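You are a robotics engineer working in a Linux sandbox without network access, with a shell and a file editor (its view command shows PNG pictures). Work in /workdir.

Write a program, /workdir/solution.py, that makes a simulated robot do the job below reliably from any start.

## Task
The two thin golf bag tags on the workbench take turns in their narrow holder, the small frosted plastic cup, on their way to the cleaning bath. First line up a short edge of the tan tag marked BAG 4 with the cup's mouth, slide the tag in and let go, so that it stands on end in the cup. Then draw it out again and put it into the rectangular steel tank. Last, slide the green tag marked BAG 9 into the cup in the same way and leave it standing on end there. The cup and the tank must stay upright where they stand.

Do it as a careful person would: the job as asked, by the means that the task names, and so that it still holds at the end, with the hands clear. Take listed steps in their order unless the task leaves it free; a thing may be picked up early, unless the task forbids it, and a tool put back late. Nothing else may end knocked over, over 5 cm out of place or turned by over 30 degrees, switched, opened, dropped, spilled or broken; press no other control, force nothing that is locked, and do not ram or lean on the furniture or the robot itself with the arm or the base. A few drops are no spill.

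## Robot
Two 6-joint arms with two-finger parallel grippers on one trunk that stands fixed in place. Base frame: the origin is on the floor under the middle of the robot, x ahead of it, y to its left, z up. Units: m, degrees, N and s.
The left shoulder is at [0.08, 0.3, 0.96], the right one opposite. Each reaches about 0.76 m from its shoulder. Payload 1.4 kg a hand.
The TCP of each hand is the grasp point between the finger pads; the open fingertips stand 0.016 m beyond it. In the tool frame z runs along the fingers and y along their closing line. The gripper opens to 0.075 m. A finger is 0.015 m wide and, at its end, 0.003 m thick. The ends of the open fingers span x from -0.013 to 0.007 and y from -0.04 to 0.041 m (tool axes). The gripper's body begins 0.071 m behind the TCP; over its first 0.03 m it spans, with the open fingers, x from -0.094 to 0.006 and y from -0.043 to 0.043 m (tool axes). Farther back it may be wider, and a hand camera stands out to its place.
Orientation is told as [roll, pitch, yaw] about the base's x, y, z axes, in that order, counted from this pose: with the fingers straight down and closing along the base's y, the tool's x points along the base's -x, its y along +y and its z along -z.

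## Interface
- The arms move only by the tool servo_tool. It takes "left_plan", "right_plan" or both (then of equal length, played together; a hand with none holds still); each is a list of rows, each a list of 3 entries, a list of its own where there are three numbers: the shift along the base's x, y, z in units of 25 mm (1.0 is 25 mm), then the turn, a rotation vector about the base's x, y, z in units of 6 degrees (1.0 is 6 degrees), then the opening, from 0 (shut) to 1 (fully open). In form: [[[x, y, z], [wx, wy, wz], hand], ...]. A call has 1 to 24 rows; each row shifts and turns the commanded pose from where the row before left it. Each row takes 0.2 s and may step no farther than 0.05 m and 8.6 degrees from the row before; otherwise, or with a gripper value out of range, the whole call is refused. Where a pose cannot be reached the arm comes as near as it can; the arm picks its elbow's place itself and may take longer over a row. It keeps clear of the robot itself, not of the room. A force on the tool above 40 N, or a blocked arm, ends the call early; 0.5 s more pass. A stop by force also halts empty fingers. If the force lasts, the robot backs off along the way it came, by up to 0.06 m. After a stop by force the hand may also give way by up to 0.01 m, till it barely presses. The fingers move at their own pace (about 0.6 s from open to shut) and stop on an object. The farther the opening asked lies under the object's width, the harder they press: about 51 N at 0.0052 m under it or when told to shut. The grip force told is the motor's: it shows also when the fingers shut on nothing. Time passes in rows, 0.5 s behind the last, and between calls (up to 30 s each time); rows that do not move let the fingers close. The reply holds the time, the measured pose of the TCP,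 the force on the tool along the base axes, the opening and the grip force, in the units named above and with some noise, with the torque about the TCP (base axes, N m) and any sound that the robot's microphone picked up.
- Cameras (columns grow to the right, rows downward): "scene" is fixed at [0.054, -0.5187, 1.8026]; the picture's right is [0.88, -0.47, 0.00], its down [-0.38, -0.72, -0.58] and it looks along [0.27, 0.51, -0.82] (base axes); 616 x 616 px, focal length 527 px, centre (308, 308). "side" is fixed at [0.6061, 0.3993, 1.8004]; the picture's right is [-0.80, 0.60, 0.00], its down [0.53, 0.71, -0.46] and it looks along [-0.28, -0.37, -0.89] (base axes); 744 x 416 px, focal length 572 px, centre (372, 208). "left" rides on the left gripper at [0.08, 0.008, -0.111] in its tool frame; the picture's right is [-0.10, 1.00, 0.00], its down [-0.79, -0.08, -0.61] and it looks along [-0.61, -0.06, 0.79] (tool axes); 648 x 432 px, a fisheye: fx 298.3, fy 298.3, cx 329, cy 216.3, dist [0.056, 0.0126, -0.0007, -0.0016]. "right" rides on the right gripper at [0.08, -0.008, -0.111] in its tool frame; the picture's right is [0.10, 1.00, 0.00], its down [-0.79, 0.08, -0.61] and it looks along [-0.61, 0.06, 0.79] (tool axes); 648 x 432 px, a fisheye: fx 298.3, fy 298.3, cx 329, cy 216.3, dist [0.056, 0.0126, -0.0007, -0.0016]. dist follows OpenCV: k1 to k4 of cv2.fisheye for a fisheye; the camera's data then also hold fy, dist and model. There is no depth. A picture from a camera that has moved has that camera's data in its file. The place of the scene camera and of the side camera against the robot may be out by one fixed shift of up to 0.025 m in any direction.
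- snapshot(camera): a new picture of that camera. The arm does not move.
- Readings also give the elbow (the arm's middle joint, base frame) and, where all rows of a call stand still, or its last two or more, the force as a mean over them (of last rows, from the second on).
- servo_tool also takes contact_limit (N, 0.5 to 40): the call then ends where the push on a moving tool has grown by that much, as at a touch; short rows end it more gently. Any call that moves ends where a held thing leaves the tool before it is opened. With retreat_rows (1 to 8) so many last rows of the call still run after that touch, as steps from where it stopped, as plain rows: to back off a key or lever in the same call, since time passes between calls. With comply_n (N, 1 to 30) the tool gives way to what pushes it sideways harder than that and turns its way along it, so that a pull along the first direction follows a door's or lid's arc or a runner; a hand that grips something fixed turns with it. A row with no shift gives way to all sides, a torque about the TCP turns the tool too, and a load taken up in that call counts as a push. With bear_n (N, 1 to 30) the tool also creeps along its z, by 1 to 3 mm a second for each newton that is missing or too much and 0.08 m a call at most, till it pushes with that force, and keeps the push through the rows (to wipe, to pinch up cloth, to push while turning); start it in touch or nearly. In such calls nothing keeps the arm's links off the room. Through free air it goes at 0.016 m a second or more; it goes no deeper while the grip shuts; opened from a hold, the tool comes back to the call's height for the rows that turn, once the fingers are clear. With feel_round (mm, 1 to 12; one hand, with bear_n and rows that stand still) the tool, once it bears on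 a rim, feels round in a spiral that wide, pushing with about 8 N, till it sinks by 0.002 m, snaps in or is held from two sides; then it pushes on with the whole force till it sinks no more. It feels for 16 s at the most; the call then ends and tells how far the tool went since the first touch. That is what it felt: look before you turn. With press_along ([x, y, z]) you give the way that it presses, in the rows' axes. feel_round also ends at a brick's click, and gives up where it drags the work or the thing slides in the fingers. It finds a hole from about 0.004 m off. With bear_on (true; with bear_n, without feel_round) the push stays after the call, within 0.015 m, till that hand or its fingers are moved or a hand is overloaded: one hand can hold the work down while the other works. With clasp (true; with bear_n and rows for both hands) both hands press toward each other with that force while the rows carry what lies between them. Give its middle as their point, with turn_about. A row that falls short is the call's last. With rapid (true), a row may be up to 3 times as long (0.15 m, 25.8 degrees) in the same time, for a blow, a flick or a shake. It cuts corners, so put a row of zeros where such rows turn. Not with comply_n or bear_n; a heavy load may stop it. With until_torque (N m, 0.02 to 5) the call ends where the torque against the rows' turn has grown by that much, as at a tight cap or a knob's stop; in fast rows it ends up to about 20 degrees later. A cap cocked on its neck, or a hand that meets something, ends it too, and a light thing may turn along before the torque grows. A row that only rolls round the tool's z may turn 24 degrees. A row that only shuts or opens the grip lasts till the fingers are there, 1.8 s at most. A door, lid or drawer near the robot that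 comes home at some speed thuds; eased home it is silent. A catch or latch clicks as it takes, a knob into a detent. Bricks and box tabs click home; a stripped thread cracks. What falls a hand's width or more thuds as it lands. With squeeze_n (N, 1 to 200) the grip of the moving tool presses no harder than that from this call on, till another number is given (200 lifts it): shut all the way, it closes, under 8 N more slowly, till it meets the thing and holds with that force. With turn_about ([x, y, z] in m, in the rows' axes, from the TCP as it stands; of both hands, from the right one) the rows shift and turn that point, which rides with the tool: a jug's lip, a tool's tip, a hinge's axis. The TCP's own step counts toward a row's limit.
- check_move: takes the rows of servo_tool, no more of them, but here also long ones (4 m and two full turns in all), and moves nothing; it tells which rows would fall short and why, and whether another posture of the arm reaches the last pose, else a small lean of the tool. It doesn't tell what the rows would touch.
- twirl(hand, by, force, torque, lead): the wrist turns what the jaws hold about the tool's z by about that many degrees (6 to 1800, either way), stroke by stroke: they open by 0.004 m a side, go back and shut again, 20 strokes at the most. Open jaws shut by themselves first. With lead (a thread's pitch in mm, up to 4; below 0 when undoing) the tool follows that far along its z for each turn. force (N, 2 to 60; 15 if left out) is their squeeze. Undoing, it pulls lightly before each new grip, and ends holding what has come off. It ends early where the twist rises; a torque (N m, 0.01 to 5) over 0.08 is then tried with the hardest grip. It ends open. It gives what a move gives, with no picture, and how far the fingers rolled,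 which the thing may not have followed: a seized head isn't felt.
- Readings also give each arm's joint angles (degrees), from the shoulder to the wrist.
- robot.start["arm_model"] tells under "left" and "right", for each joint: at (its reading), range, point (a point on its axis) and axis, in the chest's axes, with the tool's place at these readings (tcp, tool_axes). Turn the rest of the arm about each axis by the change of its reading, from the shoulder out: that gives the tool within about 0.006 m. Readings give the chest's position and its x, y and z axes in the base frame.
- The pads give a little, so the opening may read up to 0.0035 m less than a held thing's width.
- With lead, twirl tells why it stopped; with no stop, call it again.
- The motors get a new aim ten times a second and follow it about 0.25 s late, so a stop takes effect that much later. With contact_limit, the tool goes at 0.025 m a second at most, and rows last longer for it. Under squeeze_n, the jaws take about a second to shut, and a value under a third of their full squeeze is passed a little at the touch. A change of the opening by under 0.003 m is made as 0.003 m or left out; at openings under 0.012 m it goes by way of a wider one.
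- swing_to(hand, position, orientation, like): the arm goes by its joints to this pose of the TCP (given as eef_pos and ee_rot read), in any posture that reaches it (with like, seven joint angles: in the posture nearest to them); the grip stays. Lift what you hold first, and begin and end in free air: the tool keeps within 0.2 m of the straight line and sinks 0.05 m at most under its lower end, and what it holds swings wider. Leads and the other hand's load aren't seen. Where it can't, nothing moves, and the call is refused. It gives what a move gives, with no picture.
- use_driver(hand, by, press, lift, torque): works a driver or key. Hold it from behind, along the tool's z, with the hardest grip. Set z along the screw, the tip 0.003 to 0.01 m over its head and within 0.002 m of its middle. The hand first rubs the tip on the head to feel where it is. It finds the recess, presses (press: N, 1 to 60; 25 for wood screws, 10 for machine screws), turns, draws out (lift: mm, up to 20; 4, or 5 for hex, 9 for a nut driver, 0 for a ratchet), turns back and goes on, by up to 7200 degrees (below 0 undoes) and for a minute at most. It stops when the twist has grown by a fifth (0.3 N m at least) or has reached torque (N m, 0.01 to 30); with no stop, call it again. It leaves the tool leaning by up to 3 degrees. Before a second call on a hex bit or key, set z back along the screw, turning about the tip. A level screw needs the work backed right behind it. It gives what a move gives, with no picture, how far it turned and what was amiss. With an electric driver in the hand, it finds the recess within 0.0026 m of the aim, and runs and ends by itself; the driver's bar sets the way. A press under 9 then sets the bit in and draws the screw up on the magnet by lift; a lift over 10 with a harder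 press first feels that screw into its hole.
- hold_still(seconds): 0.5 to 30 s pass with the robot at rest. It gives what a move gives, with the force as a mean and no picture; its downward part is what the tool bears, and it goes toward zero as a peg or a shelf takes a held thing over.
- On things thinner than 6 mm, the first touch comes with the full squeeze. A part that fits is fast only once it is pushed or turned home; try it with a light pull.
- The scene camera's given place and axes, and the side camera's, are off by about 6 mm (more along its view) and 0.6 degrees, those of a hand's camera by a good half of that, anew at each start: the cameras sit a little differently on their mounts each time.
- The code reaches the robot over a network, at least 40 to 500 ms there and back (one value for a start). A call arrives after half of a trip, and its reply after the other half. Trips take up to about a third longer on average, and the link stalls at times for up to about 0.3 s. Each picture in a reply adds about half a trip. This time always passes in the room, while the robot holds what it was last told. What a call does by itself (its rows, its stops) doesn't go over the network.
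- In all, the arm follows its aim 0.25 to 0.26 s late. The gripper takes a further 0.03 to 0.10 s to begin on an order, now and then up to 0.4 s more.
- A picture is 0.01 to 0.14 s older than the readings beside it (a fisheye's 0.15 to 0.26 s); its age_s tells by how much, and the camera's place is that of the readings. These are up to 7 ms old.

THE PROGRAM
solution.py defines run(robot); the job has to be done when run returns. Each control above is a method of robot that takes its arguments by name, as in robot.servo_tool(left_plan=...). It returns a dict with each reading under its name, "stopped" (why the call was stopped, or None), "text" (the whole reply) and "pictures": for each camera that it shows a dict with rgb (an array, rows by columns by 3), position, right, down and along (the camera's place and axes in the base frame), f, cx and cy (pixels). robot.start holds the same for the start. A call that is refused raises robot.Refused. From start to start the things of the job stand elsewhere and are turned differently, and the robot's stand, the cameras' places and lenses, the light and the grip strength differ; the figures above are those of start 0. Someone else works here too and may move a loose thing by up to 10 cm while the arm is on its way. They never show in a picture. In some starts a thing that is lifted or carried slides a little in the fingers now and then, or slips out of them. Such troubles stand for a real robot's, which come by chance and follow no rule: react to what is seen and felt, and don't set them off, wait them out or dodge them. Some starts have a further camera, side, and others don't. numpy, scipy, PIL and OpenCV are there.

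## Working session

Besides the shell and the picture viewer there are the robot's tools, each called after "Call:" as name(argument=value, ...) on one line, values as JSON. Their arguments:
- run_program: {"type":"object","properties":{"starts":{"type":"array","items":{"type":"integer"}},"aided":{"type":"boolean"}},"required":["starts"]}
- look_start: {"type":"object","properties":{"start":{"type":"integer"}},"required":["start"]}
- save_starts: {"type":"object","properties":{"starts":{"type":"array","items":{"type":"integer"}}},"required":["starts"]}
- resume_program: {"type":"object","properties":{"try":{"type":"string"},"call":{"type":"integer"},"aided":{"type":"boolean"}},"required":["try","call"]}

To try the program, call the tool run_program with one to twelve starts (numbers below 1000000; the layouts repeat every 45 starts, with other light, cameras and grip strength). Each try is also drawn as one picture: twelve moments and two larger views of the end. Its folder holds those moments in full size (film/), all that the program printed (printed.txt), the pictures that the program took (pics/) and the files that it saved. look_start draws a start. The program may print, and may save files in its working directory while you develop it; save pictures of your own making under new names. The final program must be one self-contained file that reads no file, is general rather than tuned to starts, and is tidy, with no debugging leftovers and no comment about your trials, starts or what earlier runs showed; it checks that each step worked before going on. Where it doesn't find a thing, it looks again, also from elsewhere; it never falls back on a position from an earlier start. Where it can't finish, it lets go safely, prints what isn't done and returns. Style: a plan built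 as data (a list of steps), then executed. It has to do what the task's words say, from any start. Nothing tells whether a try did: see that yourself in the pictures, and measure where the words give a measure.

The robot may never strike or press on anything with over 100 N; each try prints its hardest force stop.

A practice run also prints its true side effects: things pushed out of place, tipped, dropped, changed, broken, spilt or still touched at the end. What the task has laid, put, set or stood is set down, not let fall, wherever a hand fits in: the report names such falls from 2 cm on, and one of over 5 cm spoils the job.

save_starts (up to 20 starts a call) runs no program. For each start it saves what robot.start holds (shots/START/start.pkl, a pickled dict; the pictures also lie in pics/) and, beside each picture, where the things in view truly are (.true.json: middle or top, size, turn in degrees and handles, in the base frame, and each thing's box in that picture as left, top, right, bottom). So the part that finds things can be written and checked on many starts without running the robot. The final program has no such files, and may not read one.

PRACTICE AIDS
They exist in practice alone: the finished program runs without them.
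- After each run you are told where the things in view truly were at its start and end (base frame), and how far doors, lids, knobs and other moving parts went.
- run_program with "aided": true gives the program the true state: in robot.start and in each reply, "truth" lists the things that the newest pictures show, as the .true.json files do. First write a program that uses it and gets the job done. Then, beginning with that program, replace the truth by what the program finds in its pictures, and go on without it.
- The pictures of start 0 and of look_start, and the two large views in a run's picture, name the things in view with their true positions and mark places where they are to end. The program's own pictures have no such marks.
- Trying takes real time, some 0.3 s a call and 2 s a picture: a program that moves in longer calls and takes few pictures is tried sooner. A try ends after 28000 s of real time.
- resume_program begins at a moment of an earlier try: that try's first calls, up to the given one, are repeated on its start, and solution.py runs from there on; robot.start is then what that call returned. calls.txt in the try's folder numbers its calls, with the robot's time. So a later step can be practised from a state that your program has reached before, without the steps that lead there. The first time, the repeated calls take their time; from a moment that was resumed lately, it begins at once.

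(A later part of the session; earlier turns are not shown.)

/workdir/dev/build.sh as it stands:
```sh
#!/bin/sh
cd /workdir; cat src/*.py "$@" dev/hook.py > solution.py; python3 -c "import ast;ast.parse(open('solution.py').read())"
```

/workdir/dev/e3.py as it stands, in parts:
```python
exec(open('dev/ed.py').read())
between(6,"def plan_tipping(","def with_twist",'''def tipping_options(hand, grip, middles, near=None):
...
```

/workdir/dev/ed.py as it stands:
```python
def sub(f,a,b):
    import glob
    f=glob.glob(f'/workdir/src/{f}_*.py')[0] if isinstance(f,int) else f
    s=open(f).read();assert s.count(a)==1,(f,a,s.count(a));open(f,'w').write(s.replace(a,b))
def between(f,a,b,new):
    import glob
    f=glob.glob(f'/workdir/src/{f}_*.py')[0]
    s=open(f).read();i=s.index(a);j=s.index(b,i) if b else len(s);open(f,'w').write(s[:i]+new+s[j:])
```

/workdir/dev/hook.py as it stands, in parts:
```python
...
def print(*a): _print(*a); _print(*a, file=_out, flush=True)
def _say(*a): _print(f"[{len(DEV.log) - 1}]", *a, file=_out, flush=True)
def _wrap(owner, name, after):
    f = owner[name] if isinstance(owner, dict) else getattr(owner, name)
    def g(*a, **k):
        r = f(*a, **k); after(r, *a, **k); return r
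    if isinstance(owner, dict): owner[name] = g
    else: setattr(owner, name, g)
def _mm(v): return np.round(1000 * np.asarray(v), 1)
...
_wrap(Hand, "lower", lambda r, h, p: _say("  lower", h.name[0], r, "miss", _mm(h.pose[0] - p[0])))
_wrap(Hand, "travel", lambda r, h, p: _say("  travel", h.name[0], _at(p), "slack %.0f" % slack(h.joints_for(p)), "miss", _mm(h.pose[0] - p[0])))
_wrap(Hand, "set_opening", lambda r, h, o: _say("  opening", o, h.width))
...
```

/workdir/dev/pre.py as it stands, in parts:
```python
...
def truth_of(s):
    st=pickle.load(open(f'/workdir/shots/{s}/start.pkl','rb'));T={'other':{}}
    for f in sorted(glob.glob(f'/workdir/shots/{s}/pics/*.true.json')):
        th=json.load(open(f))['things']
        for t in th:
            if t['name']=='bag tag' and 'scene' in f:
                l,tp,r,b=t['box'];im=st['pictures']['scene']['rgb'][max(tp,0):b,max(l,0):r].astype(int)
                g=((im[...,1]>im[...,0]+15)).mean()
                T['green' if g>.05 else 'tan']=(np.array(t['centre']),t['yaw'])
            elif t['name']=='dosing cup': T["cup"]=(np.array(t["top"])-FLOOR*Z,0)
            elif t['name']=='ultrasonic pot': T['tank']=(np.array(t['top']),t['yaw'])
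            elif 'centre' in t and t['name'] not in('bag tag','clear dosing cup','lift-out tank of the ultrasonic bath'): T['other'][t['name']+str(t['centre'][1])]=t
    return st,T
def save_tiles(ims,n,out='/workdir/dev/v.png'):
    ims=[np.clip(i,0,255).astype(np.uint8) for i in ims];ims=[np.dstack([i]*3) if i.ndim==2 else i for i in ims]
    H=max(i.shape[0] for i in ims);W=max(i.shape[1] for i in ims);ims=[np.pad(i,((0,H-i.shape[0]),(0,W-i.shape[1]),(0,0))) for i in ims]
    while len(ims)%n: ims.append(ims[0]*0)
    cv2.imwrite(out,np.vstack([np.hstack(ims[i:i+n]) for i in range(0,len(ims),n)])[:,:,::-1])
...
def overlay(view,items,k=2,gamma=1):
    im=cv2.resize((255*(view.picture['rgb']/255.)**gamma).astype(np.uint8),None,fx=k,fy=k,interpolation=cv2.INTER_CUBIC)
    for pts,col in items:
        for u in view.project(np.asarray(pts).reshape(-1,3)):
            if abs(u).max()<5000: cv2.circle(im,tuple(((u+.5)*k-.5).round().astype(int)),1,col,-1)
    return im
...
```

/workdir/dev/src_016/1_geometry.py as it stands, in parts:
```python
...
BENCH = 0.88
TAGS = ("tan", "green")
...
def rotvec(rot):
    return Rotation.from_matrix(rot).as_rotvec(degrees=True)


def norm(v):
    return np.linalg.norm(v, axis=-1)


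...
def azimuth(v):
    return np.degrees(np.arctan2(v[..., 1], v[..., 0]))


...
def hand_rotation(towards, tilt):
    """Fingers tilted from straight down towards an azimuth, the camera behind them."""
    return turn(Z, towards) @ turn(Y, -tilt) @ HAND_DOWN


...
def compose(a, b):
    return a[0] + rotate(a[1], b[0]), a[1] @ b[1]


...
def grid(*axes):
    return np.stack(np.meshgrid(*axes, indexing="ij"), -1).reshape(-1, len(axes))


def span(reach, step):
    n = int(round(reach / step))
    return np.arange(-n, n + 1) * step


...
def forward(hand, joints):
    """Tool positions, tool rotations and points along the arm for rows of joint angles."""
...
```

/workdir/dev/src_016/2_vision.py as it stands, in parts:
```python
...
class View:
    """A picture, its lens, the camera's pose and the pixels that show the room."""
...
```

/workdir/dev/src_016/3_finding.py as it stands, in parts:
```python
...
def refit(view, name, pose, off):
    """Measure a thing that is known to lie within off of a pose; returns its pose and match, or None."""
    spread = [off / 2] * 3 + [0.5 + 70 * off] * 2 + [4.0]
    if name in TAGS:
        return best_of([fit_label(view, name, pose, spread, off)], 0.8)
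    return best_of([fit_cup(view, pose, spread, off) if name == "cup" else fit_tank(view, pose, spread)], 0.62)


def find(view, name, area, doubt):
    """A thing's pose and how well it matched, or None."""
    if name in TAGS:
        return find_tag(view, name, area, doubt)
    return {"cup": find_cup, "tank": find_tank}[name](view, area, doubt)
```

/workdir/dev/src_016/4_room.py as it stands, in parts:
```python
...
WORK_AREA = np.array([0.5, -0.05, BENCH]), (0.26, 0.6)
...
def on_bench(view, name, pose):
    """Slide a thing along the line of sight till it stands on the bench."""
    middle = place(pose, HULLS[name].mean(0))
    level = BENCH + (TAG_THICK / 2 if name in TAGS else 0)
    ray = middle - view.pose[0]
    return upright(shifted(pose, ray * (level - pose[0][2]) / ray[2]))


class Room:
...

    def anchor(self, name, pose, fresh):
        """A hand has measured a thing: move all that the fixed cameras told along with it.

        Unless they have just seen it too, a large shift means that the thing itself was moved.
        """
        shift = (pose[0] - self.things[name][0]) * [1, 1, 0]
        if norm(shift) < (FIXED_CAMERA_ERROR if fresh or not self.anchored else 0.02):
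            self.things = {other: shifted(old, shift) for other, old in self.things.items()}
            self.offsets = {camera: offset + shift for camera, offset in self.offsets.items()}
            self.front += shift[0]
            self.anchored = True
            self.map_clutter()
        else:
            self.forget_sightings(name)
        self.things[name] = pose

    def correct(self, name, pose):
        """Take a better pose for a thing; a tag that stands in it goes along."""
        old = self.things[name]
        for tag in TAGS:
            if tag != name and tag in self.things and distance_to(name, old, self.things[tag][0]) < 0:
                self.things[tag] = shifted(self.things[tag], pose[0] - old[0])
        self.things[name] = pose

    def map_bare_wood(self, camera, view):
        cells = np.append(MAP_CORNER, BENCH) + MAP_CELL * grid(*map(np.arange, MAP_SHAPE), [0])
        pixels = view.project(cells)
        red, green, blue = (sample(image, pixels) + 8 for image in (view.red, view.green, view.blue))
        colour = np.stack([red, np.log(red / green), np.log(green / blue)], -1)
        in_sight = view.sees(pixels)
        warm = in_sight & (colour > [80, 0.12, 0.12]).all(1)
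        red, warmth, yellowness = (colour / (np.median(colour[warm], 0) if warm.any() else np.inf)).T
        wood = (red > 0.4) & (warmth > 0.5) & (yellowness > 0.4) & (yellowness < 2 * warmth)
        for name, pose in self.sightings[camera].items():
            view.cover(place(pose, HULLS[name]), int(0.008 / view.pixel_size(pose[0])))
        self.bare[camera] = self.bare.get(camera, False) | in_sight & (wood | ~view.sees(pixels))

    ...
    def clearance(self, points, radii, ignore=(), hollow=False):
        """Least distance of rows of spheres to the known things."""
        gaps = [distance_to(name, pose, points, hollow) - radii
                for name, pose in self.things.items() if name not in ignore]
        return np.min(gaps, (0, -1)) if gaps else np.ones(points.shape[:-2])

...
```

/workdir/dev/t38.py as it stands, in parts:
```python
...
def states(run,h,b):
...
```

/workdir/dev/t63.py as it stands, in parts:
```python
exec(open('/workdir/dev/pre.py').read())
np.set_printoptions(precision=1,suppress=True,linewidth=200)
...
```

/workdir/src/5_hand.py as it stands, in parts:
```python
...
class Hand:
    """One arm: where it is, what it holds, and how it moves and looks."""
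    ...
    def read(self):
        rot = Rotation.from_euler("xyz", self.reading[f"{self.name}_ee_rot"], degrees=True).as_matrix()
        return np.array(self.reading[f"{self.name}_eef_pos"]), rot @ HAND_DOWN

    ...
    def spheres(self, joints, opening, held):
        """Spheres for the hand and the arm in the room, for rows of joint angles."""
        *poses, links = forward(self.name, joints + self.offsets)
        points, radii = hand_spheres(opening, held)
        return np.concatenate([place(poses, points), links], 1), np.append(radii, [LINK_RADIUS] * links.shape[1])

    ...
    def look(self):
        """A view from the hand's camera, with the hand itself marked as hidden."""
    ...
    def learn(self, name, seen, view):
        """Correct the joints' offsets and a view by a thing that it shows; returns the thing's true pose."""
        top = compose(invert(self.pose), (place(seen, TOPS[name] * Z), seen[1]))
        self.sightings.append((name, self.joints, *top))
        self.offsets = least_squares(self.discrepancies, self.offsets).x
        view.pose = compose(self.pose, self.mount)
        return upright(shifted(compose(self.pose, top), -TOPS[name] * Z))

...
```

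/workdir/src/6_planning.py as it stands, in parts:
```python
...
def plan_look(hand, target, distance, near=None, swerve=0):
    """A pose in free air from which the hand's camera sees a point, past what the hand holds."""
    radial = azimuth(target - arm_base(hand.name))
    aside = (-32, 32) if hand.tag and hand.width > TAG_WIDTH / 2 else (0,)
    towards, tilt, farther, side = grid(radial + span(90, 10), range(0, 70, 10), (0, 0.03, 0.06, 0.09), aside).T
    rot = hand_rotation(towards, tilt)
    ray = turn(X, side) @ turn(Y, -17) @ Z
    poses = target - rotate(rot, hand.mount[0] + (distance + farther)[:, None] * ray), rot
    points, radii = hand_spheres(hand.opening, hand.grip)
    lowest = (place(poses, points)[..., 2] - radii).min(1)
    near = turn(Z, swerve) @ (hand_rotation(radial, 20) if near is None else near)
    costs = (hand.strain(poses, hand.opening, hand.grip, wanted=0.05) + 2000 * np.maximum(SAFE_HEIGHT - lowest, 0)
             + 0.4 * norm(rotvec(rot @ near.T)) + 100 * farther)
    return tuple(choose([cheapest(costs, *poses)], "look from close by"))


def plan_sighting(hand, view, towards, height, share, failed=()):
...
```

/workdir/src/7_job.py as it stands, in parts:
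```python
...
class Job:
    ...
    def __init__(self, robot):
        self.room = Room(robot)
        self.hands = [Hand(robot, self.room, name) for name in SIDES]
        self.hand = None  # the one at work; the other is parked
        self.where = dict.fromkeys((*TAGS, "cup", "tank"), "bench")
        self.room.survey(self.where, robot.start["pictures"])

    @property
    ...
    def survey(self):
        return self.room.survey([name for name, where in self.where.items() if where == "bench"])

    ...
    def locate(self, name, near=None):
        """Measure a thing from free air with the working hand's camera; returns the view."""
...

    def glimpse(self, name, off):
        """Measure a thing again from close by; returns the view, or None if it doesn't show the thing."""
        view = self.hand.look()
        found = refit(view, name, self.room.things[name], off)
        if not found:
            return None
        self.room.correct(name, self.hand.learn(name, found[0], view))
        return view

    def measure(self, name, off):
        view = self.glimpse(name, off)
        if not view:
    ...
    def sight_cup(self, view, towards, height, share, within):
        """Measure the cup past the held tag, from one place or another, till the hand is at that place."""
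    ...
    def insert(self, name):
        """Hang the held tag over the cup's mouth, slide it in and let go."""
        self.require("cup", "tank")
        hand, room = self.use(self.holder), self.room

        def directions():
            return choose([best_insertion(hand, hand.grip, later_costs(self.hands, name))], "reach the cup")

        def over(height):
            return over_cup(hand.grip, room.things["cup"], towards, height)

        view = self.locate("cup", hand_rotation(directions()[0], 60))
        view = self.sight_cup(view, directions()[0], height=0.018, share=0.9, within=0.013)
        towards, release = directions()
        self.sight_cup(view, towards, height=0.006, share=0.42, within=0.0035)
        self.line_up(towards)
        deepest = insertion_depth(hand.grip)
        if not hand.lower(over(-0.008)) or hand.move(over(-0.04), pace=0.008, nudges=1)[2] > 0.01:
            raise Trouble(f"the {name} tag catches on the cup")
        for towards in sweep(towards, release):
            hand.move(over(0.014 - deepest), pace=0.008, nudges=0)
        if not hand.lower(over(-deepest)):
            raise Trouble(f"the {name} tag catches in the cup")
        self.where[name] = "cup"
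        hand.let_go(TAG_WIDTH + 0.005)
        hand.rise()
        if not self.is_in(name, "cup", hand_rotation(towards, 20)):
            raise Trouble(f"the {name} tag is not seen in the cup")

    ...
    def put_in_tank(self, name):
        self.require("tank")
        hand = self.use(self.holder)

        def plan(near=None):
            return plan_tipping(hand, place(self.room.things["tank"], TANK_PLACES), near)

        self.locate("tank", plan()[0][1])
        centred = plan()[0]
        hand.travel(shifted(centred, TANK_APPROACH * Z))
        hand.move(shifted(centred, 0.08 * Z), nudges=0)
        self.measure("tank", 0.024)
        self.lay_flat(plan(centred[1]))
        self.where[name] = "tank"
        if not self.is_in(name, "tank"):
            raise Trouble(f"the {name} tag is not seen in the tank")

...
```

View /workdir/runs/020_start154/film.png

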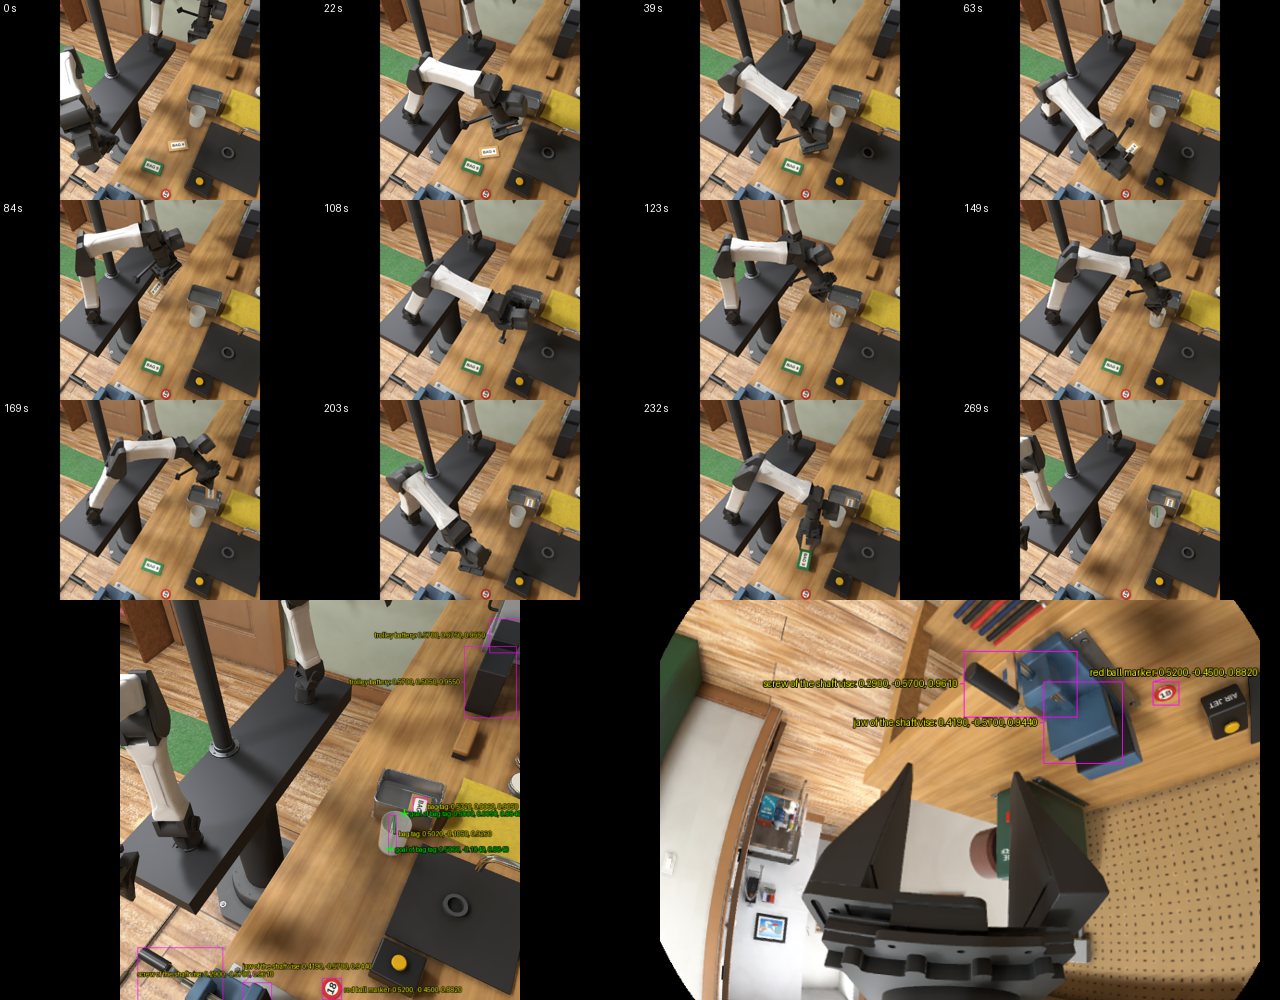

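```bash
cd /workdir; cat > dev/t64.py <<'E'
exec(open('dev/pre.py').read())
ims=[]
for s in (19,12):
    st,T=truth_of(s);v=View(st['pictures']['scene'])
    r=find(v,'tan',WORK_AREA,(.012,1));e=on_bench(v,'tan',r[0])[0]-T['tan'][0]
    ims.append(overlay(v,[(grid([x],span(.4,.02),[BENCH])+e,c) for x,c in((.25,(255,0,0)),(.30,(0,0,255)),(.35,(0,255,0)))],k=1))
save_tiles(ims,2)
E
python3 dev/t64.py
cat > dev/t65.py <<'E'
exec(open('dev/pre.py').read())
for d in sorted(glob.glob('runs/'+sys.argv[1])):
    S=pickle.load(open(d+'/states.pkl','rb'));out=[]
    for i,s in S.items():
        if s['tag']:
            h=Hand.__new__(Hand);h.name=s['hand'];h.offsets=s['offsets'];h.reading=s['reading']
            p=compose(h.pose,s['grip'])[0]
            out.append((round(p[0],3),s['by'][0][0]+':'+str(s['by'][0][1])))
    print(d[5:],[(float(a),b) for a,b in sorted(out)[:3]])
E
python3 dev/t65.py '0[12][06]_start??*' 2>&1 | cut -c1-140
```

```text
016_start102 [(0.3, 'locate:cup'), (0.303, 'locate:cup'), (0.308, 'locate:tank')]
016_start103 [(0.325, 'locate:cup'), (0.334, 'locate:cup'), (0.386, 'locate:tank')]
016_start104 [(0.293, 'locate:tank'), (0.317, 'locate:cup'), (0.331, 'locate:cup')]
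016_start105 [(0.291, 'locate:tank'), (0.309, 'locate:cup'), (0.334, 'pick_up:tan')]
016_start108 [(0.272, 'locate:tank'), (0.338, 'locate:cup'), (0.339, 'locate:cup')]
016_start112 [(0.284, 'locate:cup'), (0.289, 'locate:cup'), (0.291, 'locate:cup')]
016_start116 [(0.275, 'locate:cup'), (0.278, 'locate:cup'), (0.356, 'locate:tank')]
016_start121 [(0.308, 'locate:tank'), (0.317, 'locate:cup'), (0.407, 'glimpse:tank')]
016_start122 [(0.273, 'locate:cup'), (0.275, 'locate:cup'), (0.275, 'locate:tank')]
016_start125 [(0.265, 'locate:cup'), (0.267, 'locate:cup'), (0.352, 'locate:tank')]
016_start133 [(0.291, 'locate:tank'), (0.349, 'locate:cup'), (0.35, 'locate:cup')]
016_start98 [(0.278, 'locate:tank'), (0.295, 'locate:cup'), (0.392, 'locate:cup')]
020_start12 [(0.304, 'locate:cup'), (0.33, 'locate:tank'), (0.397, 'locate:cup')]
020_start135 [(0.303, 'locate:cup'), (0.336, 'locate:tank'), (0.346, 'pick_up:tan')]
020_start144 [(0.27, 'locate:cup'), (0.28, 'locate:cup'), (0.328, 'locate:tank')]
020_start154 [(0.314, 'locate:cup'), (0.315, 'locate:cup'), (0.395, 'locate:tank')]
020_start156 [(0.263, 'locate:tank'), (0.291, 'locate:cup'), (0.295, 'locate:cup')]
020_start171 [(0.357, 'locate:tank'), (0.367, 'locate:cup'), (0.38, 'locate:cup')]
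020_start28 [(0.261, 'locate:tank'), (0.311, 'locate:cup'), (0.316, 'locate:cup')]
020_start59 [(0.271, 'locate:tank'), (0.312, 'locate:cup'), (0.328, 'locate:cup')]
```

View /workdir/dev/v.png

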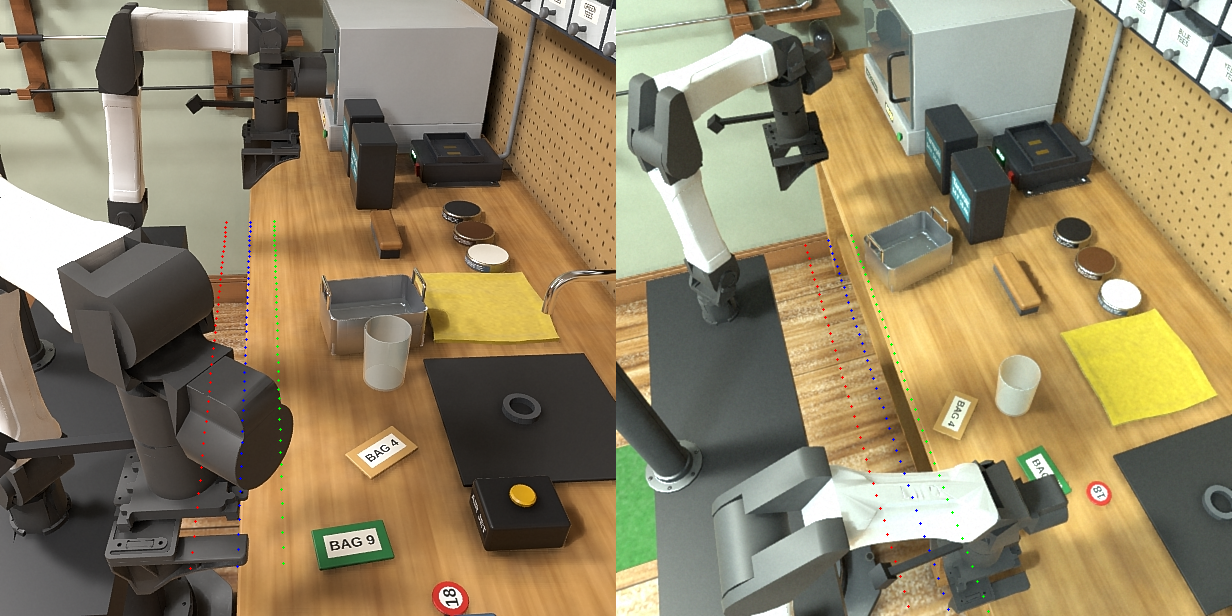

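```bash
cd /workdir; cat > dev/t66.py <<'E'
exec(open('dev/pre.py').read())
np.set_printoptions(precision=0,suppress=True,linewidth=200)
rows={'cup':[],'tank':[]}
for d in sorted(glob.glob('runs/01[46]_*')+glob.glob('runs/020_*')):
    S=pickle.load(open(d+'/states.pkl','rb'));ks=sorted(S)
    for n,i in enumerate(ks[:-2]):
        s=S[i]
        if s['tag'] and s['by'][0][0]=='locate' and S[ks[n+1]]['by'][0][0] in('glimpse','measure'):
            w=s['by'][0][1];a,b,c=(S[k]['things'][w] for k in ks[n:n+3])
            yaw=lambda p,q:(azimuth(p[1][:,0])-azimuth(q[1][:,0])+90)%180-90
            rows[w].append([*(1000*(a[0]-c[0])),*(1000*(b[0]-c[0])),yaw(a,c),yaw(b,c)])
for w,r in rows.items():
    r=np.array(r);print(w,len(r));print(' survey xy',np.sort(norm(r[:,:2]))[::-1][:12],'median',np.median(norm(r[:,:2])).round(),'z',np.sort(r[:,2])[[0,1,-2,-1]],'yaw',abs(r[:,6]).max().round())
    print(' locate xy',np.sort(norm(r[:,3:5]))[::-1][:12],'median',np.median(norm(r[:,3:5])).round(),'z',np.sort(r[:,5])[[0,1,-2,-1]],'yaw',abs(r[:,7]).max().round())
E
python3 dev/t66.py
```

```text
cup 57
 survey xy [14. 11. 11.  9.  9.  8.  8.  7.  7.  7.  7.  6.] median 5.0 z [-3. -2.  2.  3.] yaw 7.0
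 locate xy [23. 14. 13. 12. 12. 12. 12. 11. 11. 11. 10. 10.] median 7.0 z [-4. -2.  5.  5.] yaw 1.0
tank 28
 survey xy [34. 32. 20. 16. 15. 14. 13. 11. 10. 10.  9.  8.] median 7.0 z [-1.  0.  0.  0.] yaw 2.0
 locate xy [11.  8.  3.  3.  2.  2.  2.  2.  2.  2.  2.  1.] median 1.0 z [-7. -7.  3. 24.] yaw 5.0
```

```bash
cd /workdir; sed -i "s/            rows\[w\].append/            if w=='tank' and norm((a[0]-c[0])[:2])>.012: print(d,i,1000*a[0],1000*b[0],1000*c[0])\n            rows[w].append/" dev/t66.py; python3 dev/t66.py | head -8
```

```text
runs/014_start55 71 [440. 125. 880.] [445. 132. 882.] [439. 141. 880.]
runs/014_start65 101 [468. 183. 880.] [481. 151. 873.] [481. 151. 880.]
runs/016_start102 101 [435. 291. 880.] [447. 285. 880.] [446. 284. 880.]
runs/016_start108 110 [390. 261. 880.] [403. 257. 878.] [403. 259. 880.]
runs/016_start112 95 [422. 350. 880.] [436. 362. 874.] [436. 364. 880.]
runs/016_start125 108 [469.  28. 880.] [454.  -0. 904.] [453.   0. 880.]
runs/016_start98 72 [397. 281. 880.] [409. 277. 875.] [411. 277. 880.]
cup 57
```

```bash
cd /workdir; for r in 016_start125 014_start65 016_start112; do grep "survey\|learn tank" runs/$r/trace.txt | sed -e "s/.*\(^\[[0-9]*\]\)/\1/" -e "s/'tan'.*'cup'/'cup'/" -e "s/'green'.*'cup'/'cup'/" | cut -c1-70 | awk 'NR<16'; echo; done; python3 - <<'E'
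exec(open('dev/pre.py').read())
for s in (125-90,65-45,112-90): print(s,truth_of(s)[1]['tank'],truth_of(s)[1]['cup'])
E
```

```text
[0]   survey {'cup': (457, -97), 'tank': (466, 33)}
[4]   survey {'cup': (457, -97), 'tank': (467, 34)}
[25]   survey {'cup': (472, -108), 'tank': (482, 23)}
[41]   survey {'cup': (472, -109), 'tank': (481, 22)}
[63]   survey {'cup': (461, -111), 'tank': (469, 21)}
[67]   survey {'cup': (467, -115), 'tank': (475, 18)}
[84]   survey {'cup': (465, -106), 'tank': (474, 27)}
[88]   survey {'cup': (465, -105), 'tank': (473, 27)}
[107]   survey {'cup': (458, -106), 'tank': (469, 27)}
[108]   learn tank [454.2  -0.4 904.1] yaw 91 lean [3.9 5.3] off [-0. 
[111]   learn tank [477.7  21.7 885.1] yaw 84 lean [-0.5  1.3] off [-0
[124]   survey {'cup': (443, -133), 'tank': (452, 0)}
[125]   learn tank [480.7  24.1 881.5] yaw 85 lean [-0.3  1.4] off [-0
[128]   survey {'cup': (470, -108), 'tank': (480, 24)}
[143]   survey {'cup': (468, -110), 'tank': (478, 24)}

[0]   survey {'cup': (603, 0), 'tank': (474, 158)}
[5]   survey {'cup': (602, 0), 'tank': (474, 153)}
[26]   survey {'cup': (603, -4), 'tank': (475, 149)}
[43]   survey {'cup': (603, -2), 'tank': (475, 151)}
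[68]   survey {'green': (577, -128), 'tank': (463, 148)}
[75]   survey {'cup': (579, -6), 'tank': (455, 146)}
[79]   survey {'cup': (579, -7), 'tank': (454, 147)}
[100]   survey {'cup': (593, 25), 'tank': (468, 182)}
[101]   learn tank [480.8 150.7 872.9] yaw 47 lean [2.2 2.4] off [ 0. 
[104]   learn tank [485.5 142.5 879.5] yaw 47 lean [ 0.7 -0.3] off [ 0
[116]   survey {'cup': (606, -6), 'tank': (481, 151)}
[117]   learn tank [484.1 142.7 880.2] yaw 46 lean [1.4 0.5] off [ 0. 
[121]   survey {'cup': (609, -14), 'tank': (484, 137)}
[146]   survey {'cup': (595, 1), 'tank': (470, 152)}
[164]   survey {'cup': (598, -1), 'tank': (473, 151)}

[0]   survey {'cup': (469, -1), 'tank': (407, 353)}
[4]   survey {'cup': (469, -1), 'tank': (407, 353)}
[19]   survey {'cup': (490, 0), 'tank': (427, 354)}
[37]   survey {'cup': (484, -5), 'tank': (422, 349)}
[68]   survey {'cup': (487, -1), 'tank': (424, 349)}
[73]   survey {'cup': (491, -7), 'tank': (426, 344)}
[94]   survey {'cup': (486, -4), 'tank': (422, 349)}
[95]   learn tank [436.  362.1 873.6] yaw 166 lean [ 1.9 -2.9] off [-0
[98]   learn tank [427.3 357.1 880.2] yaw 165 lean [-0.6 -0.5] off [-0
[110]   survey {'cup': (498, 7), 'tank': (435, 363)}
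[111]   learn tank [427.9 355.7 877.6] yaw 167 lean [ 4.5 -1.3] off [ 
[115]   survey {'cup': (490, -1), 'tank': (427, 353)}
[136]   survey {'cup': (491, -2), 'tank': (428, 352)}
[150]   survey {'cup': (492, -2), 'tank': (429, 351)}
[170]   survey {'cup': (486, -3), 'tank': (423, 350)}

35 (array([0.485, 0.02 , 0.884]), 86.0) (array([ 0.474, -0.11 ,  0.88 ]), 0)
20 (array([0.469, 0.153, 0.884]), 48.0) (array([ 0.599, -0.001,  0.88 ]), 0)
22 (array([0.429, 0.355, 0.884]), 166.0) (array([ 0.491, -0.002,  0.88 ]), 0)
```

```bash
cd /workdir; cp -r src dev/src_020; python3 - <<'E'
exec(open('dev/ed.py').read())
between(4,'''    def correct(self, name, pose):''','''    def map_bare_wood''','')
sub(4,'''    def anchor(self, name, pose, fresh):''','''    def anchor(self, name, pose, fresh=False):''')
sub(7,'''        found = refit(view, name, self.room.things[name], off)
        if not found:
            return None
        self.room.correct(name, self.hand.learn(name, found[0], view))
        return view
''','''        found = refit(view, name, self.room.things[name], off)
        if not found:
            self.missed.add(name)
            return None
        self.room.anchor(name, self.hand.learn(name, found[0], view))
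        self.missed.discard(name)
        return view
''')
sub(7,'''        self.where = dict.fromkeys((*TAGS, "cup", "tank"), "bench")
''','''        self.where = dict.fromkeys((*TAGS, "cup", "tank"), "bench")
        self.missed = set()  # the things that the last close look did not show
''')
sub(7,'''    def glimpse(self, name, off):
''','''    def confirm(self, name):
        """See whether a thing is still in its place; with the hand's camera too if it was missed there."""
        if name in self.missed:
            self.locate(name)
        else:
            self.survey()

    def glimpse(self, name, off):
''')
sub(7,'''        view = self.locate("cup", hand_rotation(directions()[0], 60))
        view = self.sight_cup(view, directions()[0], height=0.018, share=0.9, within=0.013)
''','''        self.confirm("cup")
        view = self.sight_cup(hand.look(), directions()[0], height=0.018, share=0.9, within=0.013)
''')
sub(7,'''        self.locate("tank", plan()[0][1])
''','''        self.confirm("tank")
''')
sub(6,'''             + 0.4 * norm(rotvec(rot @ near.T)) + 100 * farther)
''','''             + 0.4 * norm(rotvec(rot @ near.T)) + 100 * farther)
    if hand.tag:
        costs += 400 * np.maximum(hand.room.front - compose(poses, hand.grip)[0][:, 0], 0)
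''')
sub(6,'''    """A pose in free air from which the hand's camera sees a point, past what the hand holds."""''','''    """A pose in free air from which the hand's camera sees a point, with what it holds over the bench."""''')
sub('dev/hook.py','''_wrap(Hand, "travel"''','''def _gaps(r, h, route):
    J = np.vstack([np.linspace(a, b, 12) for a, b in zip(route, route[1:])]); P, R = h.spheres(J, max(h.width, h.opening), h.grip)
    g = h.room.clearance(P, R); x = compose(forward(h.name, J + h.offsets), h.grip)[0][:, 0].min() if h.tag else 0
    _say("  route gaps", _mm([g[0], g.min(), g[-1]]), "bench", _mm((P[..., 2] - R).min() - BENCH), "tag x %.3f" % x if x else "", "lifts", np.round([route[0][1] - route[1][1], route[3][1] - route[2][1]]))
_wrap(Hand, "aims_along", _gaps)
_wrap(Hand, "travel"''')
E
grep -n "correct\|near" src/7_job.py; sh dev/build.sh
```

```text
65:    def locate(self, name, near=None):
69:            hand.travel(plan_look(hand, place(room.things[name], HULLS[name].mean(0)), distance, near, swerve))
111:    def is_in(self, name, vessel, near=None):
115:        nearest = min(self.hands, key=lambda hand: norm(middle - arm_base(hand.name)))
116:        for hand, aside in ((self.hand or nearest, -30), (self.hand or nearest, 40), (nearest, 0)):
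119:            view, near = self.locate(vessel, steep if near is None else near), None
316:        def plan(near=None):
317:            return plan_tipping(hand, place(self.room.things["tank"], TANK_PLACES), near)
```

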